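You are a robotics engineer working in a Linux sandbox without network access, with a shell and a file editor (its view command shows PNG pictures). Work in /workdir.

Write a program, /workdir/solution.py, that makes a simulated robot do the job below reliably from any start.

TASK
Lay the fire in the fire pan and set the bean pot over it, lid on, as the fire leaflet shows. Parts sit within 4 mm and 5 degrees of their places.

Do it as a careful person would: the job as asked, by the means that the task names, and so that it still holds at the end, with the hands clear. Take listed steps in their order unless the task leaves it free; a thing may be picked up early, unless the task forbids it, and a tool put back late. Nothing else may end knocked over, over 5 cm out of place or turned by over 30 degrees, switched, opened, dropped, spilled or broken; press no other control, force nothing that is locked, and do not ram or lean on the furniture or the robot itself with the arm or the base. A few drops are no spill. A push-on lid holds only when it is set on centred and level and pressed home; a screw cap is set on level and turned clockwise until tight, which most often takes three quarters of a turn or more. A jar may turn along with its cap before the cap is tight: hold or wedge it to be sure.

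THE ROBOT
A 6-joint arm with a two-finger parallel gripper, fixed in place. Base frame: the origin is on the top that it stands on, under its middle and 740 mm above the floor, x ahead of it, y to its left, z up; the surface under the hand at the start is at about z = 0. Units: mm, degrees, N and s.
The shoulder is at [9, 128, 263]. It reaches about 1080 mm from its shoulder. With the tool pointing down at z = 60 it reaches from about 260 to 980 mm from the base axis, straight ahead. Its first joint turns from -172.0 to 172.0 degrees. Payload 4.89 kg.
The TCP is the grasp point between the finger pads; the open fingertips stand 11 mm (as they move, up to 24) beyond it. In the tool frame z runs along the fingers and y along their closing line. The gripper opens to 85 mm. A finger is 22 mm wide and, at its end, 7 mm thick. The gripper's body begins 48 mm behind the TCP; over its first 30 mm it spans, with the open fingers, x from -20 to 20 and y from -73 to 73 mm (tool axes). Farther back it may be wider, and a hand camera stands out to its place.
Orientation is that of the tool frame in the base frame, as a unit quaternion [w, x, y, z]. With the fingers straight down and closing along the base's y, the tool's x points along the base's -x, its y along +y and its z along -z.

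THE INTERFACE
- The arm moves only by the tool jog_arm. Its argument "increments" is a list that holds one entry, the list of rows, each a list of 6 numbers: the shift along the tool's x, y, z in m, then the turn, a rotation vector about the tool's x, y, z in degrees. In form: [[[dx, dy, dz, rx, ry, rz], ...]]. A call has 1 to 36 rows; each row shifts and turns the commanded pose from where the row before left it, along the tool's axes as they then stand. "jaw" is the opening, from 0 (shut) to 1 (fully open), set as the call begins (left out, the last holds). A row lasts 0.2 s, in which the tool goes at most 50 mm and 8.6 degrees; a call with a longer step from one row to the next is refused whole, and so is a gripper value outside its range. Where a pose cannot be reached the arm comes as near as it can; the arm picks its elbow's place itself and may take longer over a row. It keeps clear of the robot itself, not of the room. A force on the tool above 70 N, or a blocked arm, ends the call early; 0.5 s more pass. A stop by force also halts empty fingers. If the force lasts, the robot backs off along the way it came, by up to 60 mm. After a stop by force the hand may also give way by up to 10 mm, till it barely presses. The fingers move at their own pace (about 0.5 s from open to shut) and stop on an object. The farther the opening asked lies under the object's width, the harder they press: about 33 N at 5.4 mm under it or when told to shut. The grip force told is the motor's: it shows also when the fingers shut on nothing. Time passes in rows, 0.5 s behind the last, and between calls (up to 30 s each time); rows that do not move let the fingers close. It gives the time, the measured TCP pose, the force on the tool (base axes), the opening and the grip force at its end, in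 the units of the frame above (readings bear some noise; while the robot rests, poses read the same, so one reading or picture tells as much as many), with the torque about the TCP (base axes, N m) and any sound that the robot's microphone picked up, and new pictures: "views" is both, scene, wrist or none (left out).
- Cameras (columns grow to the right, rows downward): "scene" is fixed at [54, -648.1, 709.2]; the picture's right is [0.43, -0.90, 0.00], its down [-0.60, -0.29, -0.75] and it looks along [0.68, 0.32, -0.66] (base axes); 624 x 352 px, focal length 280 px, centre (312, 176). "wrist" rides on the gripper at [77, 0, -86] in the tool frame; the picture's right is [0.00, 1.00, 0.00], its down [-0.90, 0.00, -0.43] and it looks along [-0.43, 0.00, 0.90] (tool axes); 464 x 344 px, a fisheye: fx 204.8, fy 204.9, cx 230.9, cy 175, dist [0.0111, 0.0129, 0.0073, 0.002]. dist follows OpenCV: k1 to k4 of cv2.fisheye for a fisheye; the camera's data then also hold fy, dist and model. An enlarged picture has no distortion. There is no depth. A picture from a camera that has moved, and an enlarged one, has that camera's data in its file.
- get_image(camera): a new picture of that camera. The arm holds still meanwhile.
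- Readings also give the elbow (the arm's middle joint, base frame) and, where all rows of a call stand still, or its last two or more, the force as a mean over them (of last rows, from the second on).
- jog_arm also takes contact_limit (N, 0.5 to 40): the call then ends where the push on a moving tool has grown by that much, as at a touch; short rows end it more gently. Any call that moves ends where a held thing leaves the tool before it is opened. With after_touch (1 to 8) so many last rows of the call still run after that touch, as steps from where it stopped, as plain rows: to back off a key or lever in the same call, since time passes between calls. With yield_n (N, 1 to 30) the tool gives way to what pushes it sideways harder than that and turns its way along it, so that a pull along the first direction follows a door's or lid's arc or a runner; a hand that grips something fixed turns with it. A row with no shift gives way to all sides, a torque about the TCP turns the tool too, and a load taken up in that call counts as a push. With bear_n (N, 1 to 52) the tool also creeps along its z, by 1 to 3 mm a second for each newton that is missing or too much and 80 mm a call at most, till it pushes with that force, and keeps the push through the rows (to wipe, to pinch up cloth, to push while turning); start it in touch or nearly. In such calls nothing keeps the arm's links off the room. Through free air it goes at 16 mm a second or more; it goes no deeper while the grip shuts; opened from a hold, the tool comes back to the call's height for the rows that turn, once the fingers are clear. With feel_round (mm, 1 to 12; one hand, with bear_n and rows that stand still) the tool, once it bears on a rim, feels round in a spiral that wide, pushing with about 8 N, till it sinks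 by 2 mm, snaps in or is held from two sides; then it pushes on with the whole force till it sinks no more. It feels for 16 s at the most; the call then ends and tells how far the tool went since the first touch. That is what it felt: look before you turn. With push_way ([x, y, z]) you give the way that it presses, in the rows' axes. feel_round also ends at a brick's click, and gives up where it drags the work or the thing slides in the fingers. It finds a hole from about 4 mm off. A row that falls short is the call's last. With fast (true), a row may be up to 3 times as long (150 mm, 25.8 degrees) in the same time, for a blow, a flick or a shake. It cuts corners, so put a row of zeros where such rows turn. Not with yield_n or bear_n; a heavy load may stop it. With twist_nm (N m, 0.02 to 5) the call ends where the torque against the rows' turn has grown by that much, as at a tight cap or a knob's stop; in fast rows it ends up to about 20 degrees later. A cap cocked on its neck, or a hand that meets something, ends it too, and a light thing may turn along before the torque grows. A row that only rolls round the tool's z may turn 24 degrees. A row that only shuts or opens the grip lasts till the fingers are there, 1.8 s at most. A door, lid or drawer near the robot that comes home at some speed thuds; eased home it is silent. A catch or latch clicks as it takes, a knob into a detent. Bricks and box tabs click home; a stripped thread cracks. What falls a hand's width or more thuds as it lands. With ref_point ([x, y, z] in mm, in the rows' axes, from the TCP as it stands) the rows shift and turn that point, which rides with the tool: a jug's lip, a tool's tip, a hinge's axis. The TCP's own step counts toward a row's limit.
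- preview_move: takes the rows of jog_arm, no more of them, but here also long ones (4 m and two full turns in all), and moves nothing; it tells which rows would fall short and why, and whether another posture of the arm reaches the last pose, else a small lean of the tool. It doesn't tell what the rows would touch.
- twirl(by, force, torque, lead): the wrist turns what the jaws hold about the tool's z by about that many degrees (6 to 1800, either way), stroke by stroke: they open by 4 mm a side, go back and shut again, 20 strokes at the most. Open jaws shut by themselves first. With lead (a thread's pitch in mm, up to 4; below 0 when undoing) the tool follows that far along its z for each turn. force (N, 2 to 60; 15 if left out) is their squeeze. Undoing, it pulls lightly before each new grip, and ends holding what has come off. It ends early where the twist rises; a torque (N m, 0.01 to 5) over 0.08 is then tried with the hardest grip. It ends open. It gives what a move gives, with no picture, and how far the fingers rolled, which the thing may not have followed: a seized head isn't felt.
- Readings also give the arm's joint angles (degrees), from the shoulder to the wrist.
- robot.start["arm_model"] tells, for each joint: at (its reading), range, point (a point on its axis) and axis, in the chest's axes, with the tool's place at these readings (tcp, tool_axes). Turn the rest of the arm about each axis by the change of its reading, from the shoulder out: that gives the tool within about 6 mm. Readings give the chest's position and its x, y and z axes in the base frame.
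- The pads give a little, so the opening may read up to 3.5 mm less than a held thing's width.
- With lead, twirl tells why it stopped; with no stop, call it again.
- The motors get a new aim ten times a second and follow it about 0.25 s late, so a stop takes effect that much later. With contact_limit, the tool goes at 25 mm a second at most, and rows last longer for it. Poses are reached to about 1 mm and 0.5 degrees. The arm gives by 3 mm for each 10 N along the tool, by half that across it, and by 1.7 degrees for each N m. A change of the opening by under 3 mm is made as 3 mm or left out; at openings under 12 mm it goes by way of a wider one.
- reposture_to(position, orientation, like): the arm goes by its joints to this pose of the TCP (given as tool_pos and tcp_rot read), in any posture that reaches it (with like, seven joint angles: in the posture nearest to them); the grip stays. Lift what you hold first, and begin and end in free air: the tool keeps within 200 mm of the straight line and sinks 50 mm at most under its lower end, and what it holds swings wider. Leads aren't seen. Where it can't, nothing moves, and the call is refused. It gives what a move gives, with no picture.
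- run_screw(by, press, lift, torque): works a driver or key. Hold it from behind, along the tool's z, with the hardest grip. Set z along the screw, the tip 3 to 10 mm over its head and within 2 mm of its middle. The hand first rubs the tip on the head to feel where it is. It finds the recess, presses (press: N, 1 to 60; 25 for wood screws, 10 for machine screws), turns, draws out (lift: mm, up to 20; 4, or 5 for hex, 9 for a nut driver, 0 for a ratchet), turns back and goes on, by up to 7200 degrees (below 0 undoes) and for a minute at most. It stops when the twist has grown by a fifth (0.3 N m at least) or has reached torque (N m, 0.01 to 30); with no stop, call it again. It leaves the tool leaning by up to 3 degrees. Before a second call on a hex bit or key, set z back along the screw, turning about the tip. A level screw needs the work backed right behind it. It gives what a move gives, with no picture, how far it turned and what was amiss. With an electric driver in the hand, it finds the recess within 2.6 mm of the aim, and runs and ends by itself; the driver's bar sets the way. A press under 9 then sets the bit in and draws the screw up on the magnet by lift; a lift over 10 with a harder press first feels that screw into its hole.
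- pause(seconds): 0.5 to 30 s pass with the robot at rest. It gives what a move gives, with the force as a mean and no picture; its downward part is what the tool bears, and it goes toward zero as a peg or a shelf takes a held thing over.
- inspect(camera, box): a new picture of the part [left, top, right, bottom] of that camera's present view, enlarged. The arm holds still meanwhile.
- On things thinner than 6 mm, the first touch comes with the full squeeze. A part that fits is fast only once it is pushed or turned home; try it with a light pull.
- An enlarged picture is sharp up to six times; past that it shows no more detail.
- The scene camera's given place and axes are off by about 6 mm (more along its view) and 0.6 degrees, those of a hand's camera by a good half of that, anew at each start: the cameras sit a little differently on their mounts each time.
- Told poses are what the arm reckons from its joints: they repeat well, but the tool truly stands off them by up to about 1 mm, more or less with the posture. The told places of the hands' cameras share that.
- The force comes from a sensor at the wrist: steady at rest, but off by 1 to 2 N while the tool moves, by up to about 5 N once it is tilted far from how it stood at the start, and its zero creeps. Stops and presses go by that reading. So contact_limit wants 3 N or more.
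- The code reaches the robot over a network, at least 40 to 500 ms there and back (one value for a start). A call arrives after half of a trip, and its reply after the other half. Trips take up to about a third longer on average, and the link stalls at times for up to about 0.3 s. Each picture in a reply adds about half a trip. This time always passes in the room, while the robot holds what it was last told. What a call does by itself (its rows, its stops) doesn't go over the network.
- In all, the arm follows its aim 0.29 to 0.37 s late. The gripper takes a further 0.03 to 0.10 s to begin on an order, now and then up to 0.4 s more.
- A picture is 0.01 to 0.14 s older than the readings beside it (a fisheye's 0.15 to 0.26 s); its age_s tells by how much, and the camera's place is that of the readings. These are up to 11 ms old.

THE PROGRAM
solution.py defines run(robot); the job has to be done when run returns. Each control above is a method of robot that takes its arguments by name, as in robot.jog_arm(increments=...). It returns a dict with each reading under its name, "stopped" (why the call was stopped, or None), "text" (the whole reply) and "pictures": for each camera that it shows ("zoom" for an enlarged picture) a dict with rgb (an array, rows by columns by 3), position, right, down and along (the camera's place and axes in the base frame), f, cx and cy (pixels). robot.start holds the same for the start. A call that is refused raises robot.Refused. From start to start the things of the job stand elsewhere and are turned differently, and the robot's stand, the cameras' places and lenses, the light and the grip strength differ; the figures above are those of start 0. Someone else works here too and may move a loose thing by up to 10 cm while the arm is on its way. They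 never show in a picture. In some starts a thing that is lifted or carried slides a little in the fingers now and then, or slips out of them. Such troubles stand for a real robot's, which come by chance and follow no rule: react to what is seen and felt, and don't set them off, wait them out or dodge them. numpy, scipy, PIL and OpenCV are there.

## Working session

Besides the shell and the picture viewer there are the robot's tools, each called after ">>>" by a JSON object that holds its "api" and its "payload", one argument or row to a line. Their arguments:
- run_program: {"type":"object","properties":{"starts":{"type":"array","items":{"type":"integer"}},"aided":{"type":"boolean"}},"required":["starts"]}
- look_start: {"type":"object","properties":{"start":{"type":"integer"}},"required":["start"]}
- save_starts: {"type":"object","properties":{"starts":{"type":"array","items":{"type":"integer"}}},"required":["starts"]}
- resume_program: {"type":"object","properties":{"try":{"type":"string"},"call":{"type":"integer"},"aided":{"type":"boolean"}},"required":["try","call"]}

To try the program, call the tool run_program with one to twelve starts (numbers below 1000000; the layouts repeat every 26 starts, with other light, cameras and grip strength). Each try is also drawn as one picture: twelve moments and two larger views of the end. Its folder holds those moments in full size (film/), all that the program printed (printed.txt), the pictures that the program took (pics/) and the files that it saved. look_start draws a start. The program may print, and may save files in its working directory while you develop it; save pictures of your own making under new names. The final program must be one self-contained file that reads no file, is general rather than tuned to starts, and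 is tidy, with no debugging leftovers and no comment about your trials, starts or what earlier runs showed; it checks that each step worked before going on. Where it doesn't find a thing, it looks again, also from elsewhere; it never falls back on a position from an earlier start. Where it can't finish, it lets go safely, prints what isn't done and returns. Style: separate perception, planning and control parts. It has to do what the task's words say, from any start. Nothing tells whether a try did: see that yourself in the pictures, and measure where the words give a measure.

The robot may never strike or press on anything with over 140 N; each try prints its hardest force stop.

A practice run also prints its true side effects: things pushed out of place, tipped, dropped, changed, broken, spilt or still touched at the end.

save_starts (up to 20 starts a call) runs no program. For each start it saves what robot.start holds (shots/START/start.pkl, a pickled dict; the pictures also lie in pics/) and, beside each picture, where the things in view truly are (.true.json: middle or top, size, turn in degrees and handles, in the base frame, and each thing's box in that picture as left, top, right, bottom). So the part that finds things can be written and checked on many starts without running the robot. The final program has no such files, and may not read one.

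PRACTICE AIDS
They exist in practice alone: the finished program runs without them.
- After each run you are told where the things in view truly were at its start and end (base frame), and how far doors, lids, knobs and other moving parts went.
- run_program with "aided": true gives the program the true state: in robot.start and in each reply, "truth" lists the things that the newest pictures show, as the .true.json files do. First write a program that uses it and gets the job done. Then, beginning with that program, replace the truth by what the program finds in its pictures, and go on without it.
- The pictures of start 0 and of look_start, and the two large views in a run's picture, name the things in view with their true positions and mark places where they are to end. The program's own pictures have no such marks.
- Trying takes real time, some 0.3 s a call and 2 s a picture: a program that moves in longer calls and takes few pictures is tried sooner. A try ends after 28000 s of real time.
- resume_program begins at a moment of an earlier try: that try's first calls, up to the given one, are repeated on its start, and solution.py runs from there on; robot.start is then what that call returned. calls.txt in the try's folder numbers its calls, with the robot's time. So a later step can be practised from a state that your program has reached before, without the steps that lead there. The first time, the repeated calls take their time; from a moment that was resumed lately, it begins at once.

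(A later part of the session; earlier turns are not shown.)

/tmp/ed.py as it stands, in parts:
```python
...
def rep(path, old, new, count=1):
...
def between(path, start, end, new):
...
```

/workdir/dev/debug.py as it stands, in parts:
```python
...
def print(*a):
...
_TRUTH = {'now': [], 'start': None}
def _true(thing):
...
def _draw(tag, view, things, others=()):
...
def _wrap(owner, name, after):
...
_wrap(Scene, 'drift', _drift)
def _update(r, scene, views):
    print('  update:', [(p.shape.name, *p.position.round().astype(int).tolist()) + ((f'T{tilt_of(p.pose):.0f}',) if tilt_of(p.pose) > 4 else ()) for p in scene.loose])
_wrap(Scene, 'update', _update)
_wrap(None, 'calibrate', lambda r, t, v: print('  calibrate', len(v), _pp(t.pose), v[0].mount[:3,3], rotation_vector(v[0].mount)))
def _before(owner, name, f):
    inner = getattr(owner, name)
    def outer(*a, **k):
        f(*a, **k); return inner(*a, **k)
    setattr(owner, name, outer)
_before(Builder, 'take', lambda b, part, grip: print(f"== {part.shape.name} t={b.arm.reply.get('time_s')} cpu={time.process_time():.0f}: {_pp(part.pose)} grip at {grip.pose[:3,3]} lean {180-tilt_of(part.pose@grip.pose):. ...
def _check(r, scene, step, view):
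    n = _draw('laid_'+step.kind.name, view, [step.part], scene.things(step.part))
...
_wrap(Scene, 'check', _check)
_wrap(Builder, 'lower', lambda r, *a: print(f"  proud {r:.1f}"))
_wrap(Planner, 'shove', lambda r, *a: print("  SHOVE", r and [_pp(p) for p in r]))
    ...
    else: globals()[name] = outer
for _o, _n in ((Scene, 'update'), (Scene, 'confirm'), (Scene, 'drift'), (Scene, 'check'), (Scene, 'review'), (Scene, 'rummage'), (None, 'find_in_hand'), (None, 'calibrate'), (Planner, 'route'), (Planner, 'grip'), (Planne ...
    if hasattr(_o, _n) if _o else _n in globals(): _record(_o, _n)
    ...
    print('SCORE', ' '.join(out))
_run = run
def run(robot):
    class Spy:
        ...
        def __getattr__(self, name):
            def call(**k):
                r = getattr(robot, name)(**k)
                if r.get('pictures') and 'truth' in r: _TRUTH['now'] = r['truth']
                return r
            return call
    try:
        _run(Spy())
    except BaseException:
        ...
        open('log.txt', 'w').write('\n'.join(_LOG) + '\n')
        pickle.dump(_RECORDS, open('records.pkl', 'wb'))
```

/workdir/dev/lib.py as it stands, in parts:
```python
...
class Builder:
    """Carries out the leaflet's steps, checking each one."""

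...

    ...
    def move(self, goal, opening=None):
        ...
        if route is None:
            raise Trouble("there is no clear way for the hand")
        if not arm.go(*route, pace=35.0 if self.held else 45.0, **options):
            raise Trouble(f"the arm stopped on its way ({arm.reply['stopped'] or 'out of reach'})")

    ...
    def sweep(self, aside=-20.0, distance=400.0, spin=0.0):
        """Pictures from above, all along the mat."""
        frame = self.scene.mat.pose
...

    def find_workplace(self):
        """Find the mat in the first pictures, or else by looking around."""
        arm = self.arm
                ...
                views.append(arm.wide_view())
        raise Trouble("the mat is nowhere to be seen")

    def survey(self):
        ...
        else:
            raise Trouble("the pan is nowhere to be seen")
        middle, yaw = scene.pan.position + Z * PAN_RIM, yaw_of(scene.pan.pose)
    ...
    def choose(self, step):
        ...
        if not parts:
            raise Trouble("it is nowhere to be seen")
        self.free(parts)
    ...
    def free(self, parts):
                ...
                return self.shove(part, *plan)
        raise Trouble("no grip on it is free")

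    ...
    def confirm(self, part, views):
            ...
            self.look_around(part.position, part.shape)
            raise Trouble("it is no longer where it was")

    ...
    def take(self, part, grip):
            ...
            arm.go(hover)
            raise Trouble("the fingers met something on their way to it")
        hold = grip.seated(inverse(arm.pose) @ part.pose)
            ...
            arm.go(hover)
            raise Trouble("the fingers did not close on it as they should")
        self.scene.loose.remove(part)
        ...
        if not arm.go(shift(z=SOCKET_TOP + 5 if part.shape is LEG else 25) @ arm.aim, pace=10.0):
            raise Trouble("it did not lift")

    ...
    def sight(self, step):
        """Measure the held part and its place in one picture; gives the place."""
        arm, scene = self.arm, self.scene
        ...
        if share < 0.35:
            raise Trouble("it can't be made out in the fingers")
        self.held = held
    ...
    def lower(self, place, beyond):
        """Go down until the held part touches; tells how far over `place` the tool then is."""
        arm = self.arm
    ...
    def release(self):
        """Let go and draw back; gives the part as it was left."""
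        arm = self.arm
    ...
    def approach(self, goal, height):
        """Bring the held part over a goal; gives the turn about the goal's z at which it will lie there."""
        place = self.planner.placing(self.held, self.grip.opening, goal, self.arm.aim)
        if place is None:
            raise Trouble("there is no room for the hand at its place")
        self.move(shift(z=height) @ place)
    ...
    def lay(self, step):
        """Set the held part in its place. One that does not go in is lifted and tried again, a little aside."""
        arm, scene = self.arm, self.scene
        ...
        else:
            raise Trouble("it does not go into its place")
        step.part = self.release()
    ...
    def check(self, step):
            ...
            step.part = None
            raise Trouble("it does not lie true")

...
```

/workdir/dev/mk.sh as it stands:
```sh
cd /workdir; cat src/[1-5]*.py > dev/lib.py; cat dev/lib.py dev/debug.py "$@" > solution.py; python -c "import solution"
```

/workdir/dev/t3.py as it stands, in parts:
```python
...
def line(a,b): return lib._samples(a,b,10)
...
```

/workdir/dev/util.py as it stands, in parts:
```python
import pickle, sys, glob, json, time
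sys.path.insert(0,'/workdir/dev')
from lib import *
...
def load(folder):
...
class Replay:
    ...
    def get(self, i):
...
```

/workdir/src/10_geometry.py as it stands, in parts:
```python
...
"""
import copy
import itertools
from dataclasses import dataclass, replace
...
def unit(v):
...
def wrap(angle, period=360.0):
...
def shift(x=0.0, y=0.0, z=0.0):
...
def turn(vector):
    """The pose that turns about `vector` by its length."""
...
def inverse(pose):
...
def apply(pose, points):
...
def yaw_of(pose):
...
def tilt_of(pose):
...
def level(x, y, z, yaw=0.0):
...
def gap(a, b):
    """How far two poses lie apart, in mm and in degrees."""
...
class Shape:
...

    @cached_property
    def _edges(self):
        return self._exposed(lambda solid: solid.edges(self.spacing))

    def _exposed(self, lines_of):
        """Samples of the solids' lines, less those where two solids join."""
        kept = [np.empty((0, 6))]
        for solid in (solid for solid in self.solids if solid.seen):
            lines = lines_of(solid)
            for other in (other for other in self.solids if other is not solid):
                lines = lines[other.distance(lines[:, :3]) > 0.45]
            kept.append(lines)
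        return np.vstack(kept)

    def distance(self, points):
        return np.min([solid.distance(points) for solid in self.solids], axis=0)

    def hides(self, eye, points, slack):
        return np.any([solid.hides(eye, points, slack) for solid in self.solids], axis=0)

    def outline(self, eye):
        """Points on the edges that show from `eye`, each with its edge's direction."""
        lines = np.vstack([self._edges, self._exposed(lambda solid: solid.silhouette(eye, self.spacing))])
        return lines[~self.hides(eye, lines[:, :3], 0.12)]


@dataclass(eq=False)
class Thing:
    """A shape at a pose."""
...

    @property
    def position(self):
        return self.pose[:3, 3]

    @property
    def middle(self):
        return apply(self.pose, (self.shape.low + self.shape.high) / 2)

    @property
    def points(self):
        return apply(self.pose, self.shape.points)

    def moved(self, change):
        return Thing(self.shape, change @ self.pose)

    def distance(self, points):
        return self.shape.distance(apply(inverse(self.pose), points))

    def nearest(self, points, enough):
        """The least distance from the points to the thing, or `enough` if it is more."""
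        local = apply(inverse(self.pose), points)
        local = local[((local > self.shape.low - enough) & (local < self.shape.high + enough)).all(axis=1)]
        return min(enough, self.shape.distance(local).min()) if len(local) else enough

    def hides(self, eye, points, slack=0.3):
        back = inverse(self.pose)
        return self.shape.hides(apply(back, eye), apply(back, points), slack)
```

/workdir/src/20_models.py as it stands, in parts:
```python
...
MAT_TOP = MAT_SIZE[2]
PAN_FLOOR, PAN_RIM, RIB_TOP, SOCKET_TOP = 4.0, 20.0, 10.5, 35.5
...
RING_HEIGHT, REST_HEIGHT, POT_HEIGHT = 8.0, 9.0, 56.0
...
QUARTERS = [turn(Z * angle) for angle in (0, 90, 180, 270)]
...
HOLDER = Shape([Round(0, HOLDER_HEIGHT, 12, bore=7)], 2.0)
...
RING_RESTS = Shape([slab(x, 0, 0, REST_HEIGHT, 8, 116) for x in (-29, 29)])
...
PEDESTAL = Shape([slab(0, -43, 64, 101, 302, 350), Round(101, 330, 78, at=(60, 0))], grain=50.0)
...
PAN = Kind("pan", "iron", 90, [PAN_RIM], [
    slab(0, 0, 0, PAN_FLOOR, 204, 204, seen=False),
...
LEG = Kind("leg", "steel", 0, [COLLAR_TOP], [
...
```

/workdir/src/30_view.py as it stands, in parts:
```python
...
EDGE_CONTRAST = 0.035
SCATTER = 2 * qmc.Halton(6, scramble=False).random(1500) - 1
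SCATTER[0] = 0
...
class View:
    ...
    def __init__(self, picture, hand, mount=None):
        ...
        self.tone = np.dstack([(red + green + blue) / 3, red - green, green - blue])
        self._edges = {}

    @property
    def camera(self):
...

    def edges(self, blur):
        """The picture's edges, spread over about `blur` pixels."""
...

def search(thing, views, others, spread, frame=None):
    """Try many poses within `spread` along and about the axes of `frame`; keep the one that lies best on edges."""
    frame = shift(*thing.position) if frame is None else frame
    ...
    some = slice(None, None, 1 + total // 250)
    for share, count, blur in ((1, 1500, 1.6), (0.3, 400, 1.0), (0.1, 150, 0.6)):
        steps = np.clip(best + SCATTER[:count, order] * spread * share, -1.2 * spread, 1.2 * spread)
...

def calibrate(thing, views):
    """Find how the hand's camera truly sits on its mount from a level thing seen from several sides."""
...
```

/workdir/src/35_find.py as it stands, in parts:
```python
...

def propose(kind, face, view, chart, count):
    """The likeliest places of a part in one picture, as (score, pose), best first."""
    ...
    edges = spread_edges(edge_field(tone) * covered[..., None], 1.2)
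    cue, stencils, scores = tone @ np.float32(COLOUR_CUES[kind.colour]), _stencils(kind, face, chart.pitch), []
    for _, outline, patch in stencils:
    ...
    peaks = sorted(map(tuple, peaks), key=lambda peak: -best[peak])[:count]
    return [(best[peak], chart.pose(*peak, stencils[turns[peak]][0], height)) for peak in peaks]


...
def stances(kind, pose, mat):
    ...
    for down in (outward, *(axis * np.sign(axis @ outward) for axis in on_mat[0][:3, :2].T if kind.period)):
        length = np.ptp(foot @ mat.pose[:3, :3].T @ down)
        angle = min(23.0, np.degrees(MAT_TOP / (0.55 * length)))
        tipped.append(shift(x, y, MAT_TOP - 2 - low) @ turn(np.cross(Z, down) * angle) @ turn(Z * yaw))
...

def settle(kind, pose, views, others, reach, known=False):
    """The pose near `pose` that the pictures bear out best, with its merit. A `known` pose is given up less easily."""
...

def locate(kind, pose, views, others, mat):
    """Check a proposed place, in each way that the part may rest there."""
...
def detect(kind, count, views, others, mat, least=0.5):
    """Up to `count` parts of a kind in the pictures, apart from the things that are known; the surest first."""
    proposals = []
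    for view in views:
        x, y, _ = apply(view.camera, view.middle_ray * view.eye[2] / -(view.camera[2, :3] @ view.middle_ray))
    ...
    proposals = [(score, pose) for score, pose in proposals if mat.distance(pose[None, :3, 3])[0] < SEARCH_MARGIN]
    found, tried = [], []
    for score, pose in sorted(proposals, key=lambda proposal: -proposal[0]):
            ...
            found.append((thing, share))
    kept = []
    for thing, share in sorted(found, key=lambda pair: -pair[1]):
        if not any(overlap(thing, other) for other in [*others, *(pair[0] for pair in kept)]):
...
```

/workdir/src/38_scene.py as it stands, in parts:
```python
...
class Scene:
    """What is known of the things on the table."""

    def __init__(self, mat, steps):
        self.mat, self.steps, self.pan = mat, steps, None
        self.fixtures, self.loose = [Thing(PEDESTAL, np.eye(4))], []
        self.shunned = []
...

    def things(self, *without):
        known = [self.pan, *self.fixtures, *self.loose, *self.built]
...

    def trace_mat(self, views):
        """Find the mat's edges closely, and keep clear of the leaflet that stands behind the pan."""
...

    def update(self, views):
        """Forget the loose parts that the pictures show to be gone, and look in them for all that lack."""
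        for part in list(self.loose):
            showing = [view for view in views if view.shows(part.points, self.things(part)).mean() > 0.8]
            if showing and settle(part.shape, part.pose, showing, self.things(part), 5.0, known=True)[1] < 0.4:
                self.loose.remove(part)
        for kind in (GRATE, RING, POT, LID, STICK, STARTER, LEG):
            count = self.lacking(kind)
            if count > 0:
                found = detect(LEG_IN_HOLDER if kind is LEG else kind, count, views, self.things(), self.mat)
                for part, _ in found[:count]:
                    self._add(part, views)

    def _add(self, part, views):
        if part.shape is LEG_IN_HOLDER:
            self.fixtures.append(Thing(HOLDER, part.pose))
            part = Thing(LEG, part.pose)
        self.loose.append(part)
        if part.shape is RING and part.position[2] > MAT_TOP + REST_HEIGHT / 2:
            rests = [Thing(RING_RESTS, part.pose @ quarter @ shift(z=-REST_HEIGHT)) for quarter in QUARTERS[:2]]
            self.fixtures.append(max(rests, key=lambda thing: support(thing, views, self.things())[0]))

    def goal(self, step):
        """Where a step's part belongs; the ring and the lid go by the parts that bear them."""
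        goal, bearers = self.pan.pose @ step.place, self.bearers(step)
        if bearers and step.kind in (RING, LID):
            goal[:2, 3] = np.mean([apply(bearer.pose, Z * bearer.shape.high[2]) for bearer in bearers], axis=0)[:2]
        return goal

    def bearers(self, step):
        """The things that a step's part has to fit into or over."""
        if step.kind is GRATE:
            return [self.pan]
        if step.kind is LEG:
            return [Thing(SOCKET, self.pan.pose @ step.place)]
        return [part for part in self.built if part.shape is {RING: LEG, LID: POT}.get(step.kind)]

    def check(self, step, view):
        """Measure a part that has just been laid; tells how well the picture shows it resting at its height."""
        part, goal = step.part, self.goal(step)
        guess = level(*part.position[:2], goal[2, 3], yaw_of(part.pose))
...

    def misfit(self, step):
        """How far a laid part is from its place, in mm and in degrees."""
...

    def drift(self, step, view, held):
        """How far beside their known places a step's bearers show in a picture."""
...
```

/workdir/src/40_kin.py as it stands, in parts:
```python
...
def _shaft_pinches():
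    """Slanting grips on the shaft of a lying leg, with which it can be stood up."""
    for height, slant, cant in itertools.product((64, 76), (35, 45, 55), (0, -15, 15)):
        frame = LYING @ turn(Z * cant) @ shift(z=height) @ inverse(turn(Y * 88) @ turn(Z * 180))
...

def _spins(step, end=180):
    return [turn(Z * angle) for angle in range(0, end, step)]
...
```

```bash
cd /workdir && cat > /tmp/e2.py <<'E'
import sys; sys.path.insert(0,'/workdir/dev')
from ed import *
K='src/40_kin.py'
between(K,'    for height, slant, cant in itertools','def _spins','''    for along in (0, 12):
        for grip in _pinches(shift(along), 12, -6, (35, 45, 55), (8, 4), cost=6):
            if grip.pose[0, 2] < 0:
                yield replace(grip, pose=inverse(LYING) @ grip.pose)


''')
V='src/30_view.py'
rep(V,'''        self._edges = {}

''','''        self.heeded, self._edges = np.ones(red.shape, np.float32), {}

''')
between(V,'    def edges(self, blur):','@dataclass','''    @cached_property
    def crests(self):
        return edge_field(self.tone)

    def edges(self, blur):
        """The picture's edges, spread over about `blur` pixels."""
        level_of_blur = max(0, round(2 * np.log2(blur)))
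        if level_of_blur not in self._edges:
            self._edges[level_of_blur] = spread_edges(self.crests * self.heeded[..., None], 2 ** (level_of_blur / 2))
        return self._edges[level_of_blur]

    def unexplained(self, things):
        """The same view, blind to the edges that these things account for."""
        known = np.zeros_like(self.crests)
        for thing in things:
            _, pixels, along, scale = visible_outline(thing, self, [other for other in things if other is not thing])
            for pixel, run, way, size in zip(pixels, along, doubled(along), scale):
                ends = [tuple(map(int, np.round(pixel + side * run))) for side in (-4, 4)]
                cv2.line(known, *ends, way.tolist(), max(2, round(2 * size)))
        explained = (known * self.crests).sum(axis=2) > 0.85 * np.linalg.norm(self.crests, axis=2) + 1e-3
        view = copy.copy(self)
        view.heeded, view._edges = np.float32(~ndimage.binary_dilation(explained)), {}
        return view


''')
rep(V,'''def search(thing, views, others, spread, frame=None):
    """Try many poses within `spread` along and about the axes of `frame`; keep the one that lies best on edges."""''','''def search(thing, views, others, spread, frame=None, rounds=((1, 1500, 1.6), (0.3, 400, 1.0), (0.1, 150, 0.6))):
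    """Try many poses within `spread` along and about the axes of `frame`; keep the one that lies best on edges.

    Each of the `rounds` is a share of the spread, a number of tries, and the blur of the edges in mm.
    """''')
rep(V,"    for share, count, blur in ((1, 1500, 1.6), (0.3, 400, 1.0), (0.1, 150, 0.6)):","    for share, count, blur in rounds:")
rep(V,"random(1500)","random(6000)")
rep(V,'''def calibrate(thing, views):''','''def align(view, thing, others):
    """Find how the fixed camera truly sits on its mount from a thing whose place is known."""
    seen = search(thing, [view], others, (40, 40, 0.1, 0.01, 0.01, 2))
    seen = fit(search(seen, [view], others, (5, 5, 5, 0.5, 0.5, 1)), [view], others, (5, 5, 5, 0.6, 0.6, 0.6))
    view.mount[:] = inverse(view.told) @ thing.pose @ inverse(seen.pose) @ view.camera


def calibrate(thing, views):''')

F='src/35_find.py'
between(F,'def propose(','    cue, stencils','''def chart_of(view, mat):
    """A chart of the part of the table that a view from above takes in."""
    x, y, _ = apply(view.camera, view.middle_ray * view.eye[2] / -(view.camera[2, :3] @ view.middle_ray))
    return Chart(level(x, y, 0, yaw_of(mat.pose)), [min(0.9 * view.eye[2], 330)] * 2, 2.5)


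def propose(kind, face, view, mat, base, count):
    """The likeliest places of a part that rests at the height `base`, in one picture, as (score, pose)."""
    chart, height = chart_of(view, mat), base - kind.low[2]
    laid, covered = chart.lay(view, np.dstack([view.tone, view.heeded]), height + face)
    tone = laid[..., :3]
    edges = spread_edges(edge_field(tone) * (covered * laid[..., 3])[..., None], 1.2)
''')
rep(F,'''    return [(best[peak], chart.pose(*peak, stencils[turns[peak]][0], height)) for peak in peaks]
''','''    places = [(best[peak], chart.pose(*peak, stencils[turns[peak]][0], height)) for peak in peaks]
    return [(score, pose) for score, pose in places if mat.distance(pose[None, :3, 3] * (1, 1, 0))[0] < SEARCH_MARGIN]
''')
between(F,'    proposals = []\n','    found, tried = [], []','''    proposals = [proposal for view in views for face in kind.faces
                 for proposal in propose(kind, face, view, mat, MAT_TOP + kind.stands[0], 6 + 3 * count)]
''')
between(F,'    kept = []\n',None,'''    return surest(found, others)


def surest(found, others):
    """The things of (thing, merit) pairs, the surest first, less those that would overlap a surer or a known one."""
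    kept = []
    for thing, _ in sorted(found, key=lambda pair: -pair[1]):
        if not any(overlap(thing, other) for other in [*others, *kept]):
            kept.append(thing)
    return kept


def _along_sight(thing, view, views):
    """Search the poses that look about the same in one view for the one that suits all the views."""
    toward = unit(view.eye - thing.middle)
    lengthwise = thing.pose[:3, 2 if thing.shape is LEG else 0]
    across, frame = unit(np.cross(toward, lengthwise)), shift(*thing.middle)
    frame[:3, :3] = np.column_stack([np.cross(across, toward), across, toward])
    spread = {STICK: (8, 2, 26, 12, 35, 2), LEG: (8, 2, 26, 0.01, 30, 2), STARTER: (3, 3, 26, 30, 30, 10)}
    spread = spread.get(thing.shape, (4, 4, 26, 25, 25, 4 if thing.shape.period else 0.01))
    return search(thing, views, [], spread, frame, ((1, 6000, 2.5), (0.3, 1500, 1.6), (0.1, 400, 1.0)))


def rummage(kind, count, views, others, mat, least=0.45):
    """Up to `count` parts of a kind that lie askew or on top of other things; the surest first."""
    views = [view.unexplained([mat, *others]) for view in views]
    outline, offset = (LYING_LEG, LYING) if kind is LEG else (kind, np.eye(4))
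    top = max(thing.points[:, 2].max() for thing in others if thing.shape is not PEDESTAL)
    proposals = [(score, pose @ offset, view) for view in views for base in np.arange(MAT_TOP + 8, top + 10, 35)
                 for score, pose in propose(outline, outline.faces[0], view, mat, base, 2 + count)]
    found = []
    for _, pose, view in sorted(proposals, key=lambda proposal: -proposal[0])[:12 + 6 * count]:
        guess, sure = Thing(kind, pose), [thing for thing, share in found if share > 0.6]
        showing = [each for each in views if each.shows(guess.points[::9]).mean() > 0.5]
        if len(sure) >= count:
            break
        if len(showing) < 2 or any(overlap(guess, other) for other in sure):
            continue
        for roll in (0, 30, -30) if kind is STICK else (0,):
            thing = _along_sight(Thing(kind, pose @ turn(X * roll)), view, showing)
            thing, share = settle(kind, thing.pose, showing, others, 4.0, free=True)
            if share > least and rests(thing, [mat, *others]) and has_colour(kind, thing, showing, others):
                found.append((thing, share))
    return surest(found, others)


def rests(thing, others):
    """Whether a thing about touches the table or another thing, and sinks into none."""
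    points = thing.points
    return -5 < min(points[:, 2].min(), *(other.nearest(points, 10.0) for other in others)) < 5
''')
between(F,'def settle(','def locate(','''def settle(kind, pose, views, others, reach, known=False, free=False):
    """The pose near `pose` that the pictures bear out best, with its merit.

    A `known` pose is given up less easily. A level part keeps level and at its height, unless it is `free`.
    """
    guess, free = Thing(kind, pose), free or tilt_of(pose) > 1
    spin = np.degrees(reach / kind.radius) if kind.period else 0.01
    rise, lean = (4.0, np.array([12.0 if kind is STICK else 4.0, 3.0])) if free else (1.2, np.array([0.2, 0.2]))
    tries = []
    frame = shift(*guess.middle - guess.position) @ pose
    for start in [guess] * known + [search(guess, views, others, (reach, reach, rise, *lean, min(spin, 15)), frame)]:
        frame[:3, 3] = start.middle
        thing = fit(start, views, others, (3, 3, rise / 2, *lean, min(spin, 5)), frame=frame)
        tries.append((thing, merit(thing, views, others) - 0.02 * len(tries)))
    thing, share = max(tries, key=lambda pair: pair[1])
    return (thing if free else Thing(kind, level(*thing.position[:2], pose[2, 3], yaw_of(thing.pose)))), share


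''')
rep(F,"        length = np.ptp(foot @ mat.pose[:3, :3].T @ down)\n","        length = np.ptp(foot @ mat.pose[:3, :3].T @ down) + 1\n")

S='src/38_scene.py'
between(S,'    def things(self, *without):','    def trace_mat','''    @property
    def parts(self):
        return self.loose + self.built

    @property
    def next_step(self):
        return next((step for step in self.steps if not step.part), None)

    def things(self, *without):
        return [thing for thing in [self.pan, *self.fixtures, *self.parts] if thing and thing not in without]

    def lacking(self, kind):
        """How many parts of a kind are neither laid nor known to lie about."""
        return sum(step.kind is kind for step in self.steps) - sum(part.shape is kind for part in self.parts)

    def forget(self, part):
        self.loose = [other for other in self.loose if other is not part]
        for step in self.steps:
            step.part = None if step.part is part else step.part

    def over_pan(self, points, margin=0.0):
        return abs(apply(inverse(self.pan.pose), points)[:, :2]).max(axis=1) < PAN.high[0] + margin

    def hindrances(self, step):
        """The parts that have to go before a step: those astray in the pan and those laid out of turn."""
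        strays = [part for part in self.loose if self.over_pan(part.points, -2).any()]
        return strays + [later.part for later in self.steps
                         if later.part and later.tier > step.tier and later.kind is not LEG]

    def burdens(self, part):
        """The parts that lie on or over a part."""
        swept = np.vstack([part.points + Z * rise for rise in range(5, 40, 8)])
        return [other for other in self.parts
                if other is not part and other.middle[2] > part.middle[2] and other.nearest(swept, 1.0) < -1.5]

    def find_pan(self, views):
        for pan in detect(PAN, 1, views, self.fixtures, self.mat)[:1]:
            along = yaw_of(self.mat.pose)
            self.pan = Thing(PAN, level(*pan.position[:2], MAT_TOP, along + wrap(yaw_of(pan.pose) - along, 90)))
        return self.pan

''')
between(S,'    def update(self, views):','    def goal(self','''    def update(self, views):
        """Measure anew the parts that the pictures show, and look in them for all that lack."""
        doubted = [part for part in self.parts if not self._remeasure(part, views)]
        for part in doubted:
            self.forget(part)
        for finder, kind in itertools.product((detect, rummage), (GRATE, RING, POT, LID, STICK, STARTER, LEG)):
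            count = self.lacking(kind)
            if count > 0:
                sought = LEG_IN_HOLDER if kind is LEG and finder is detect else kind
                for part in finder(sought, count, views, self.things(), self.mat)[:count]:
                    self._add(part, views)
                    self._restore(doubted, views, 0.4)
        self._restore(doubted, views, 0.25)
        self._sort_out()

    def _remeasure(self, part, views, least=0.4):
        """Tells whether the part is still there; one that hardly shows is taken to be."""
        others = self.things(part)
        views = [view for view in views if view.shows(part.points[::5], others).mean() > 0.3]
        before, count = support(part, views, others)
        if count < 60:
            return True
        seen, share = settle(part.shape, part.pose, views, others, 5.0, known=True)
        if share > max(least, before + 0.05):
            part.pose = seen.pose
        return max(share, before) > least

    def _restore(self, doubted, views, least):
        """Take back the doubted parts that were only hard to see."""
        for part in doubted:
            if self.lacking(part.shape) > 0 and not any(overlap(part, other) for other in self.things()):
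                if self._remeasure(part, views, least):
                    self.loose.append(part)

    def _add(self, part, views):
        if part.shape is LEG_IN_HOLDER:
            self.fixtures.append(Thing(HOLDER, part.pose))
            part = Thing(LEG, part.pose)
        self.loose.append(part)
        if part.shape is RING and tilt_of(part.pose) < 1 and abs(part.position[2] - MAT_TOP - REST_HEIGHT) < 1:
            rests = [Thing(RING_RESTS, part.pose @ quarter @ shift(z=-REST_HEIGHT)) for quarter in QUARTERS[:2]]
            self.fixtures.append(max(rests, key=lambda thing: support(thing, views, self.things())[0]))

    def _sort_out(self):
        """Count as laid just those parts that are in their places."""
        for step in self.steps:
            part = step.part
            if part and not self.in_place(step, part, self.STILL_IN_PLACE):
                self.loose.append(part)
                step.part = None
            for part in self.loose if not step.part else []:
                if part.shape is step.kind and self.in_place(step, part, self.STILL_IN_PLACE):
                    self.forget(part)
                    step.part = part

    def undisturbed(self, view, held=()):
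        """Whether a picture shows the last two parts that were laid still lying there, as far as it shows them."""
        return True

''')
rep(S,'''    """What is known of the things on the table."""
''','''    """What is known of the things on the table."""

    # In mm and degrees; the rest of the task's tolerance is left for errors of sight.
    WELL_LAID, STILL_IN_PLACE = (2.3, 2.5), (3.3, 4.0)
''')
between(S,'    def misfit(self','    def drift(','''    def in_place(self, step, part, limits):
        error = inverse(self.goal(step)) @ part.pose
        spin = abs(wrap(yaw_of(error), step.kind.period)) if step.kind.period else 0.0
        return np.linalg.norm(error[:3, 3]) < limits[0] and max(spin, tilt_of(error)) < limits[1]

''')
E
python /tmp/e2.py
cat > src/55_job.py <<'E'


class Builder:
    """Carries out the leaflet's steps, checking each one."""

    SURVEY_BOX, SURVEY_RAY = (106, 0, 356, 250), (-0.09, 0, 1)
    MOST_ACTIONS, MOST_TROUBLES_IN_A_ROW = 150, 12
    PROBES = [(0, 0), (0, 0), *[(radius * np.cos(angle), radius * np.sin(angle))
                                for radius in (1.5, 2.8) for angle in np.radians((0, 180, 60, 240, 120, 300))]]

    def __init__(self, robot):
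        self.robot, self.arm, self.steps = robot, Arm(robot), leaflet_steps()
        self.scene = self.planner = None
        self.held = self.grip = None    # the part in the hand, in the tool frame, and the grip on it
        self.pick = None                # the tool's pose at the last grip
        self.focus = None               # where the work is going on
        self.unsure = False             # whether things may lie otherwise there than is known

    # ---- moving and looking

    def move(self, goal, opening=None):
        """Take the hand to a pose, over whatever is in the way; the fingers change on the way if there is room."""
        arm, planner = self.arm, self.planner
        change = opening is not None and abs(opening - arm.opening) > 1
        early = change and planner.distances(arm.aim, opening).min() > 4
        routes = planner.routes(arm.aim, goal, max(arm.opening, opening * early if change else 0), self.held)
        route = next(filter(arm.reaches, itertools.islice(routes, 6)), None)
        if route is None:
            planner.mishaps.append(goal)
            raise NoWay("there is no clear way for the hand")
        options = {"jaw": opening / arm.FULL_OPENING} if early else {}
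        if not arm.go(*route, pace=35.0 if self.held else 45.0, **options):
            raise Trouble("the arm stopped on its way")
        if change and not early:
            arm.set_opening(opening)

    def move_to_look(self, pose, opening=Arm.FULL_OPENING):
        """Tells whether the camera could be brought to a viewpoint."""
        try:
            if pose is not None:
                self.move(pose, opening)
        except NoWay:
            return False
        return pose is not None

    def look_down(self, target, distance, attitudes, ray=SURVEY_RAY):
        """Bring the camera over a place; tells whether that could be done."""
        return self.move_to_look(self.planner.viewpoint(
            target[None], attitudes, [ray], distance, Arm.FULL_OPENING, self.scene.things(self.scene.fixtures[0])))

    def sweep(self, aside=-20.0, distance=400.0, spin=0.0):
        """Pictures from above, all along the mat."""
        frame = self.scene.mat.pose
        targets = apply(frame, [(x, aside, MAT_TOP) for x in (-280, -90, 100, 290)])
        return [self.arm.zoom(self.SURVEY_BOX) for target in targets
                if self.look_down(target, distance, self.planner.overhead(target, yaw_of(frame) + spin))]

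    def study(self, place):
        """Pictures of a place and its surroundings from four sides."""
        target, views = np.array([*place[:2], 50.0]), []
        around = target + 150 * np.array([X, Y, -X, -Y])
        for spin, side in ((0, 1), (0, -1), (90, -1), (90, 1)):
            attitudes = self.planner.overhead(target, yaw_of(self.scene.mat.pose) + spin)
            if self.look_down(target, 370, attitudes, (-0.1, 0.4 * side, 1)):
                views.append(self.arm.view(around))
        return views

    def side_view(self):
        """A picture of the pan and of what stands in it, from the fixed camera."""
        return self.arm.view(self.scene.pan.position + [*CORNERS_3D, Z * 230], "scene", 6.0)

    def find_workplace(self):
        """Find the mat in the first pictures, or else by looking around."""
        arm = self.arm
        views = list(arm.first_views.values())
        for bearing in (0, -45, 45, None):
            mat = find_mat(views)
            if mat:
                self.scene = Scene(mat, self.steps)
                self.planner = Planner(arm.kinematics, self.scene, arm.eye)
                return
            if bearing is not None:
                arm.go(turn(Z * bearing) @ shift(550, 0, 450) @ DOWN)
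                views.append(arm.wide_view())
        raise Trouble("the mat is nowhere to be seen")

    def survey(self):
        """Find the pan, true the cameras on it, and find the parts."""
        scene = self.scene
        for aside, spin in ((-20, 0), (60, 30), (-60, -30)):
            views = self.sweep(aside, spin=spin)
            if scene.find_pan(views):
                break
        else:
            raise Trouble("the pan is nowhere to be seen")
        middle, along = scene.pan.position + Z * PAN_RIM, turn(Z * yaw_of(scene.pan.pose))
        close = [self.arm.zoom(self.SURVEY_BOX)
                 for spin, lean, distance in ((0, -22, 290), (-120, 0, 190), (0, 0, 190), (120, 0, 190))
                 if self.look_down(middle, distance, [along @ turn(Y * lean) @ turn(Z * spin) @ DOWN])]
        calibrate(scene.pan, [view for view in close + views if view.shows(scene.pan.points).mean() > 0.5])
        scene.trace_mat(views)
        scene.update(views + close[:1])
        if scene.any_lacking:
            scene.update(self.sweep(40, 360, 25))
        align(self.side_view(), scene.pan, scene.things(scene.pan))

    def look_around(self):
        """See how things lie where the work was going on; look for lost parts in the pan and then everywhere."""
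        scene = self.scene
        scene.update(self.study(self.focus))
        if scene.any_lacking and np.linalg.norm((self.focus - scene.pan.position)[:2]) > 60:
            scene.update(self.study(scene.pan.position))
        for aside, distance, spin in ((-20, 400, 0), (50, 360, 30), (-80, 360, -30)):
            if scene.any_lacking:
                scene.update(self.sweep(aside, distance, spin))
        self.unsure = False

    # ---- taking a part

    def confirm(self, part, views):
        if not self.scene.confirm(part, views):
            self.scene.forget(part)
            raise Trouble("it is no longer where it was")

    def examine(self, part, attitudes, opening):
        """Measure a part from close by and somewhat aside; gives the pictures taken."""
        self.focus = part.middle
        rays = [(x, y, 1) for x in (-0.15, -0.4, 0.1) for y in (0.45, -0.45)] + [(-0.15, 0, 1)]
        pose = self.planner.viewpoint(part.points[::7], attitudes, rays, 190 + part.shape.radius, opening, [part])
        if not self.move_to_look(pose, opening):
            return []
        views = [self.arm.view(part.points)]
        self.confirm(part, views)
        return views

    def take(self, part, grip):
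        arm = self.arm
        views = self.examine(part, [part.pose @ grip.pose], grip.opening)
        self.pick = part.pose @ grip.pose
        self.move(self.pick @ shift(z=-HOVER), grip.opening)
        self.confirm(part, [*views, arm.view(part.points)])
        self.pick = part.pose @ grip.pose
        hover, target = arm.trued(self.pick @ shift(z=-HOVER)), arm.trued(self.pick)
        if not arm.go(hover, target, pace=5.0, contact_limit=6.0) and gap(arm.pose, self.pick)[0] > 3:
            arm.go(hover)
            raise Trouble("the fingers met something on their way to it")
        if grip.grounded:
            arm.go(shift(z=-6) @ arm.aim, pace=1.0, contact_limit=3.0)
            arm.go(shift(z=0.7) @ arm.aim)
        hold, self.pick = grip.seated(inverse(arm.pose) @ part.pose), arm.aim
        arm.set_opening(0)
        if abs(arm.opening - grip.width) > min(4, grip.width / 2):
            arm.set_opening(grip.opening)
            arm.go(hover)
            raise Trouble("the fingers did not close on it as they should")
        self.scene.forget(part)
        self.held, self.grip = Thing(part.shape, hold), grip
        if not arm.go(shift(z=part.shape.entry + 12) @ arm.aim, pace=10.0) and arm.reply["stopped"]:
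            raise Trouble("it did not lift")

    def shove(self, part, start, end, result):
        arm = self.arm
        self.move(start @ shift(z=-HOVER), SHOVE_OPENING)
        if arm.go(arm.trued(start), pace=5.0, contact_limit=6.0):
            arm.go(arm.trued(end), pace=3.0, contact_limit=8.0)
            part.pose = result
        arm.go(shift(z=HOVER) @ arm.aim, pace=12.0)
        self.unsure = True

    def clear(self, parts):
        """Move one of these parts to a better place, or else one that lies on or next to them."""
        scene, planner = self.scene, self.planner
        near = [other for other in scene.loose if other not in parts
                and any(other.nearest(part.points, 30.0) < 30 for part in parts)]
        for group in (parts, near):
            free = sorted((part for part in group if not scene.burdens(part)), key=lambda part: -part.middle[2])
            spots = [(part, spot) for part in free if (spot := planner.free_spot(part)) is not None]
            for part, spot in spots:
                if grip := planner.grip(part, spot, makeshift_grips):
                    self.take(part, grip)
                    return self.set_aside(spot)
            for part, spot in spots:
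                if part.shape in (STICK, STARTER) and (plan := planner.shove(part, spot)):
                    return self.shove(part, *plan)
        self.focus = parts[0].middle
        raise Trouble("no grip on it is free")

    # ---- setting it down

    def sight(self, step):
        """Measure the held part and its place in one picture; gives the place."""
        arm, scene = self.arm, self.scene
        if arm.opening < min(self.grip.width / 2, self.grip.width - 3.5):
            raise Dropped("the fingers have shut on nothing")
        goal = scene.goal(step)
        view = arm.view(np.vstack([self.held.moved(arm.pose).points, apply(goal, step.kind.points)]))
        held, share = find_in_hand(self.held, view, scene.things())
        if share < 0.35:
            raise Trouble("it can't be made out in the fingers")
        self.held = held
        return scene.drift(step, view, held.moved(arm.pose)) @ goal

    def lower(self, place, beyond):
        """Go down until the held part touches; tells how far over `place` the tool then is."""
        arm = self.arm
        arm.go(shift(z=-beyond) @ arm.trued(place), pace=1.5, contact_limit=4.0)
        return arm.pose[2, 3] - place[2, 3]

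    def release(self):
        """Let go and draw back; gives the part as it was left."""
        arm = self.arm
        part, self.held = self.held.moved(arm.pose), None
        self.scene.loose.append(part)
        arm.set_opening(self.grip.opening)
        arm.go(arm.aim @ shift(z=-HOVER), pace=12.0)
        return part

    def approach(self, goal, height):
        """Bring the held part over a goal; gives the turn about the goal's z at which it will lie there."""
        place = self.planner.placing(self.held, self.grip.opening, goal, self.arm.aim)
        if place is None:
            raise Trouble("there is no room for the hand at its place")
        self.move(shift(z=height) @ place)
        self.focus = goal[:3, 3]
        return inverse(goal) @ place @ self.held.pose

    def set_aside(self, spot):
        spin = self.approach(spot, 15)
        self.lower(spot @ spin @ inverse(self.held.pose), 12)
        self.release().pose = spot @ spin

    def put_back(self):
        """Return the held part to where it was taken from."""
        arm = self.arm
        self.move(shift(z=self.held.shape.entry + 12) @ self.pick)
        arm.go(shift(z=-4) @ self.pick, pace=2.5, contact_limit=4.0)
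        self.release()

    def lay(self, step):
        """Set the held part in its place. One that does not go in is lifted and tried again, a little aside."""
        arm, scene, entry = self.arm, self.scene, step.kind.entry
        spin = self.approach(scene.goal(step), entry + 25)
        if not scene.undisturbed(self.side_view(), [self.held.moved(arm.pose)]):
            raise Trouble("the parts in the pan have been moved")
        goal = self.sight(step)
        for probe in self.PROBES if entry else self.PROBES[:1]:
            arm.go(arm.trued(shift(z=entry + 9) @ goal @ spin @ inverse(self.held.pose)), pace=8.0, contact_limit=10.0)
            goal = self.sight(step)
            place = shift(*probe) @ goal @ spin @ inverse(self.held.pose)
            arm.go(arm.trued(shift(z=entry + 4) @ place), pace=8.0, contact_limit=10.0)
            proud = self.lower(place, 6)
            if proud < (min(0.55 * entry, 6) if entry else 9):
                break
            arm.go(shift(z=entry + 9 - min(proud, entry)) @ arm.aim, pace=5.0)
        else:
            raise Trouble("it does not go into its place")
        part = self.release()
        if not scene.check(step, part, arm.view(part.points)):
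            raise Trouble("it does not lie true")

    # ---- the whole job

    def advance(self, step):
        """Lay a step's part, or first clear away one thing that hinders that."""
        scene = self.scene
        wanted = [part for part in scene.loose if part.shape is step.kind]
        hindrances = scene.hindrances(step)
        if len(hindrances) == 1 and hindrances[0] in wanted:
            wanted = hindrances
        elif hindrances:
            return self.clear(hindrances)
        if not wanted:
            raise Trouble("it is nowhere to be seen")
        for part in sorted(wanted, key=lambda part: gap(part.pose, scene.pan.pose)[0]):
            if not scene.burdens(part) and (grip := self.planner.grip(part, scene.goal(step))):
                self.take(part, grip)
                return self.lay(step)
        self.clear(wanted)

    def all_in_place(self):
        """Look the finished work over, the last time with the hand drawn well clear."""
        scene = self.scene
        self.focus = scene.pan.position
        views = self.study(self.focus)
        self.arm.go(shift(z=40) @ self.arm.aim)
        scene.update(views)
        self.unsure = not scene.undisturbed(self.side_view())
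        return not (scene.next_step or self.unsure)

    def take_note(self, trouble):
        self.unsure = True
        if self.pick is not None:
            self.planner.mishaps.append(self.pick)
        if isinstance(trouble, Dropped):
            self.focus, self.held = self.arm.pose[:3, 3], None

    def build(self):
        """Work until all is in place. Raises the last trouble if the work doesn't get on."""
        self.find_workplace()
        self.survey()
        self.focus, troubles, most_laid = self.scene.pan.position, 0, 0
        for _ in range(self.MOST_ACTIONS):
            try:
                if self.held:
                    self.put_back()
                elif self.unsure:
                    self.look_around()
                elif self.scene.next_step:
                    self.advance(self.scene.next_step)
                elif self.all_in_place():
                    return
            except (Trouble, self.robot.Refused) as trouble:
                self.take_note(trouble)
                troubles += 1
                if troubles >= self.MOST_TROUBLES_IN_A_ROW:
                    raise
            if len(self.scene.built) > most_laid:
                troubles, most_laid = 0, len(self.scene.built)
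        raise Trouble("the work does not get on")

    def let_go(self):
        """Set down whatever is held, straight below, and draw the hand back."""
        arm = self.arm
        with contextlib.suppress(Trouble, self.robot.Refused):
            if self.held:
                drop = self.held.moved(arm.pose).points[:, 2].min()
                arm.go(shift(z=-drop) @ arm.aim, pace=5.0, contact_limit=4.0)
                self.release()
            arm.go(shift(z=60) @ arm.aim, contact_limit=10.0)


def run(robot):
    builder = Builder(robot)
    try:
        builder.build()
    except (Trouble, robot.Refused) as trouble:
        builder.let_go()
        undone = [step.name for step in builder.steps if not step.part]
        print(f"Stopped: {trouble}. Not done: {', '.join(undone) or 'the last check'}.")
    else:
        print("The fire is laid and the pot stands over it, lid on.")
E
cat > /tmp/e3.py <<'E'
import sys; sys.path.insert(0,'/workdir/dev')
from ed import *
rep('src/10_geometry.py',"import copy\n","import contextlib\nimport copy\n")
S='src/38_scene.py'
rep(S,'''    def forget(self, part):''','''    @property
    def any_lacking(self):
        return len(self.parts) < len(self.steps)

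    def forget(self, part):''')
between(S,'    def check(self, step, view):','    def in_place','''    def check(self, step, part, view):
        """Measure a part that has just been set down; if it lies true, it counts as laid."""
        guess = level(*part.position[:2], self.goal(step)[2, 3], yaw_of(part.pose))
        seen, share = settle(step.kind, guess, [view], self.things(part), 4.0, known=True)
        if share < 0.75:
            seen, share = max((seen, share), settle(step.kind, guess, [view], self.things(part), 12.0),
                              key=lambda pair: pair[1])
        part.pose = seen.pose
        if share > 0.5 and self.in_place(step, part, self.WELL_LAID):
            self.forget(part)
            step.part = part
        return step.part is part

''')
rep('src/55_job.py','''        return self.arm.view(self.scene.pan.position + [*CORNERS_3D, Z * 230], "scene", 6.0)''','''        pan = self.scene.pan
        return self.arm.view(np.vstack([pan.points, pan.position + Z * 220]), "scene", 6.0)''')
D='dev/debug.py'
between(D,'def _check(r, scene','_wrap(Builder, \'lower\'','''def _check(r, scene, step, part, view):
    n = _draw('laid_'+step.kind.name, view, [part], scene.things(part))
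    e = inverse(scene.pan.pose @ step.place) @ part.pose
    print(f"  [{n}] LAID {step.kind.name} {r} share {merit(part, [view], scene.things(part)):.2f} off {e[:2,3]} yaw {wrap(yaw_of(e), step.kind.period or 1e-9):.1f}" + _true(part))
_wrap(Scene, 'check', _check)
_before(Builder, 'take_note', lambda b, t: print("TROUBLE", b.scene.next_step.name if b.scene.next_step else 'end', '-', t, f"t={b.arm.reply.get('time_s')}"))
_before(Builder, 'clear', lambda b, parts: print("NOTE clear", [(p.shape.name, *p.middle.round().astype(int).tolist()) for p in parts]))
_before(Builder, 'put_back', lambda b: print("NOTE put back"))
_wrap(Arm, 'reaches', lambda r, *a: r or print("NOTE route refused by preview"))
def _undisturbed(r, scene, view, held=()):
    n = _draw('side', view, [scene.pan, *scene.built], list(held))
    print(f"  [{n}] side {r}", ' '.join(f"{p.shape.name[:3]} %.2f/%d" % support(p, [view], [*held, *scene.things(p)]) for p in [scene.pan, *scene.built[-4:]]))
_wrap(Scene, 'undisturbed', _undisturbed)
''')
between(D,'def _update(r, scene','_wrap(None, \'calibrate\'','''def _update(r, scene, views):
    n = [_draw('study', v, scene.parts, [scene.pan]) for v in views][-1:] if scene.built else []
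    def tell(p):
        e = _true(p)
        return f"{p.shape.name} {p.middle.round().astype(int).tolist()}" + (f' T{tilt_of(p.pose):.0f}' if tilt_of(p.pose) > 1 else '')
    print(f'  {n} update {len(views)} cpu={time.process_time():.0f} built {len(scene.built)} lacking {len(scene.steps) - len(scene.parts)}:', '; '.join(map(tell, scene.loose)))
    if 'robot' in _TRUTH:
        _TRUTHS.append((len(_RECORDS), list(_TRUTH['recent'].values())))
_wrap(Scene, 'update', _update)
_TRUTHS = []
''')
rep(D,"(Scene, 'review'), (Scene, 'rummage'), ","(Scene, 'undisturbed'), ")
rep(D,"(Planner, 'route'), ","(Planner, 'routes'), ")
rep(D,"""                if r.get('pictures') and 'truth' in r: _TRUTH['now'] = r['truth']
""","""                if r.get('pictures') and 'truth' in r:
                    _TRUTH['now'] = r['truth']; _TRUTH['robot'] = robot
                    _TRUTH['recent'] = dict(enumerate(r['truth']))
                    _ALL_TRUTH.append((len(_RECORDS), r['truth']))
""")
rep(D,"_run = run\n","_ALL_TRUTH = []\n_run = run\n")
rep(D,"        pickle.dump(_RECORDS, open('records.pkl', 'wb'))","        pickle.dump(_RECORDS, open('records.pkl', 'wb')); pickle.dump(_ALL_TRUTH, open('truths.pkl', 'wb'))")
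between(D,"    if 'robot' in _TRUTH:\n","_wrap(Scene, 'update'","")
rep(D,"_TRUTHS = []\n","")
E
python /tmp/e3.py; sh dev/mk.sh; python -c "
import json;print(json.load(open('/workdir/shots/3/pics/000_scene.true.json'))[:2] if isinstance(json.load(open('/workdir/shots/3/pics/000_scene.true.json')),list) else str(json.load(open('/workdir/shots/3/pics/000_scene.true.json')))[:600])"; cat dev/t11.py | head -40
```

```text
{'time_s': 0.0, 'things': [{'name': 'fire grate', 'centre': [800.0, 143.0, 18.0], 'size': [130.0, 130.0, 11.0], 'yaw': 0.0, 'tilt': 0, 'foot_top_z': [12.0, 23.0], 'box': [268, 104, 320, 144]}, {'name': 'fire starter', 'centre': [367.0, -79.0, 27.0], 'size': [30.0, 30.0, 30.0], 'yaw': 130.0, 'tilt': 0, 'foot_top_z': [12.0, 42.0], 'box': [430, 165, 444, 180]}, {'name': 'kindling stick', 'centre': [476.0, -37.0, 21.0], 'size': [125.0, 18.0, 18.0], 'yaw': -180.0, 'tilt': 0, 'foot_top_z': [12.0, 30.0], 'box': [383, 142, 418, 173]}, {'name': 'kindling stick', 'centre': [513.0, -103.0, 21.0], 'size':
from util import *
for run in sys.argv[1:]:
    R = Replay('/workdir/runs/'+run); out=[]
    for i in R.find('find_in_hand'):
        (held, view, others), _ = R.get(i)
        h, s = find_in_hand(held, view, others)
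        d = np.linalg.norm(h.position-held.position); r = rotation_vector(h.pose@inverse(held.pose))
        out.append(f"{held.shape.name[:3]} {s:.2f}" + (f" [{h.position-held.position} {r[1]:.1f}]" if d>1.6 or abs(r[1])>1.2 else ''))
    print(run, '; '.join(out))
```

>>> {"api": "run_program", "payload": {
  "starts": [4,7],
  "aided": true
}}

```text
start 4: the program ran to its end; ended at 481 s after 357 calls; force stops 0; side effects: none; picture: runs/023_start4/film.png
truly, at the start (base frame, mm): fire grate middle [750.0, 93.0, 18.0], turned 0.0 degrees; fire starter middle [304.0, -85.0, 27.0], turned -6.0 degrees; kindling stick middle [474.0, -85.0, 21.0], turned -177.0 degrees; kindling stick middle [470.0, -160.0, 21.0], turned -174.0 degrees; kindling stick middle [740.0, -40.0, 21.0], turned 0.0 degrees; kindling stick middle [740.0, -89.0, 21.0], turned 0.0 degrees; kindling stick middle [740.0, -138.0, 21.0], turned 0.0 degrees; kindling stick middle [897.0, -40.0, 21.0], turned 0.0 degrees; kindling stick middle [956.0, 20.0, 21.0], turned -9.0 degrees; kindling stick middle [897.0, -138.0, 21.0], turned 0.0 degrees; steel leg middle [380.0, -17.0, 76.0], turned 0.0 degrees; steel leg middle [380.0, 38.0, 76.0], turned 0.0 degrees; steel leg middle [380.0, 93.0, 76.0], turned 0.0 degrees; steel leg middle [380.0, 148.0, 76.0], turned 0.0 degrees; pot ring middle [230.0, 73.0, 25.0], turned 0.0 degrees; blue bean pot middle [904.0, 155.0, 40.0], turned 156.0 degrees
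truly, at the end (base frame, mm): fire grate middle [545.0, 63.0, 22.0], turned 0.0 degrees; fire starter middle [546.0, 63.0, 42.0], turned 0.0 degrees; kindling stick middle [546.0, 102.0, 36.0], turned 180.0 degrees; kindling stick middle [505.0, 64.0, 54.0], turned -90.0 degrees; kindling stick middle [546.0, 22.0, 36.0], turned 0.0 degrees; kindling stick middle [585.0, 62.0, 54.0], turned -90.0 degrees; kindling stick middle [546.0, 22.0, 72.0], turned 0.0 degrees; kindling stick middle [546.0, 102.0, 72.0], turned 0.0 degrees; kindling stick middle [505.0, 61.0, 90.0], turned -90.0 degrees; kindling stick middle [585.0, 64.0, 90.0], turned 90.0 degrees; steel leg middle [628.0, -20.0, 80.0], turned 15.0 degrees; steel leg middle [628.0, 146.0, 80.0], turned 31.0 degrees; steel leg middle [462.0, 146.0, 80.0], turned 1.0 degrees; steel leg middle [462.0, -20.0, 80.0], turned -29.0 degrees; pot ring middle [545.0, 62.0, 130.0], turned 0.0 degrees; blue bean pot middle [546.0, 62.0, 162.0], turned 92.0 degrees

start 7: the program ran to its end; ended at 2904 s after 1294 calls; force stops 0; side effects: none; picture: runs/023_start7/film.png
truly, at the start (base frame, mm): fire grate middle [800.0, 193.0, 18.0], turned 0.0 degrees; fire starter middle [370.0, -97.0, 15.0], turned 152.0 degrees; kindling stick middle [561.0, -41.0, 21.0], turned -27.0 degrees; kindling stick middle [419.0, -2.0, 21.0], turned 12.0 degrees; kindling stick middle [957.0, 66.0, 21.0], turned 179.0 degrees; kindling stick middle [790.0, 11.0, 21.0], turned 0.0 degrees; kindling stick middle [777.0, -86.0, 9.0], turned 174.0 degrees; kindling stick middle [687.0, -19.0, 21.0], turned 89.0 degrees; kindling stick middle [947.0, 11.0, 21.0], turned 0.0 degrees; kindling stick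 middle [942.0, -54.0, 21.0], turned -156.0 degrees; steel leg middle [430.0, 83.0, 76.0], turned 0.0 degrees; steel leg middle [430.0, 138.0, 76.0], turned 0.0 degrees; steel leg middle [430.0, 193.0, 76.0], turned 0.0 degrees; steel leg middle [430.0, 248.0, 76.0], turned 0.0 degrees; pot ring middle [280.0, 173.0, 25.0], turned 0.0 degrees; blue bean pot middle [945.0, 217.0, 40.0], turned -18.0 degrees
truly, at the end (base frame, mm): fire grate middle [595.0, 162.0, 22.0], turned 0.0 degrees; fire starter middle [594.0, 162.0, 42.0], turned -90.0 degrees; kindling stick middle [596.0, 122.0, 36.0], turned 0.0 degrees; kindling stick middle [556.0, 163.0, 90.0], turned -90.0 degrees; kindling stick middle [637.0, 164.0, 54.0], turned 90.0 degrees; kindling stick middle [596.0, 123.0, 72.0], turned 0.0 degrees; kindling stick middle [555.0, 163.0, 54.0], turned -90.0 degrees; kindling stick middle [595.0, 203.0, 36.0], turned -180.0 degrees; kindling stick middle [595.0, 202.0, 72.0], turned 0.0 degrees; kindling stick middle [637.0, 163.0, 90.0], turned 90.0 degrees; steel leg middle [512.0, 245.0, 80.0], turned 15.0 degrees; steel leg middle [430.0, 137.0, 76.0], turned -13.0 degrees; steel leg middle [678.0, 246.0, 80.0], turned 0.0 degrees; steel leg middle [678.0, 79.0, 80.0], turned -30.0 degrees; pot ring middle [280.0, 173.0, 25.0], turned 0.0 degrees; blue bean pot middle [945.0, 217.0, 40.0], turned -18.0 degrees
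```

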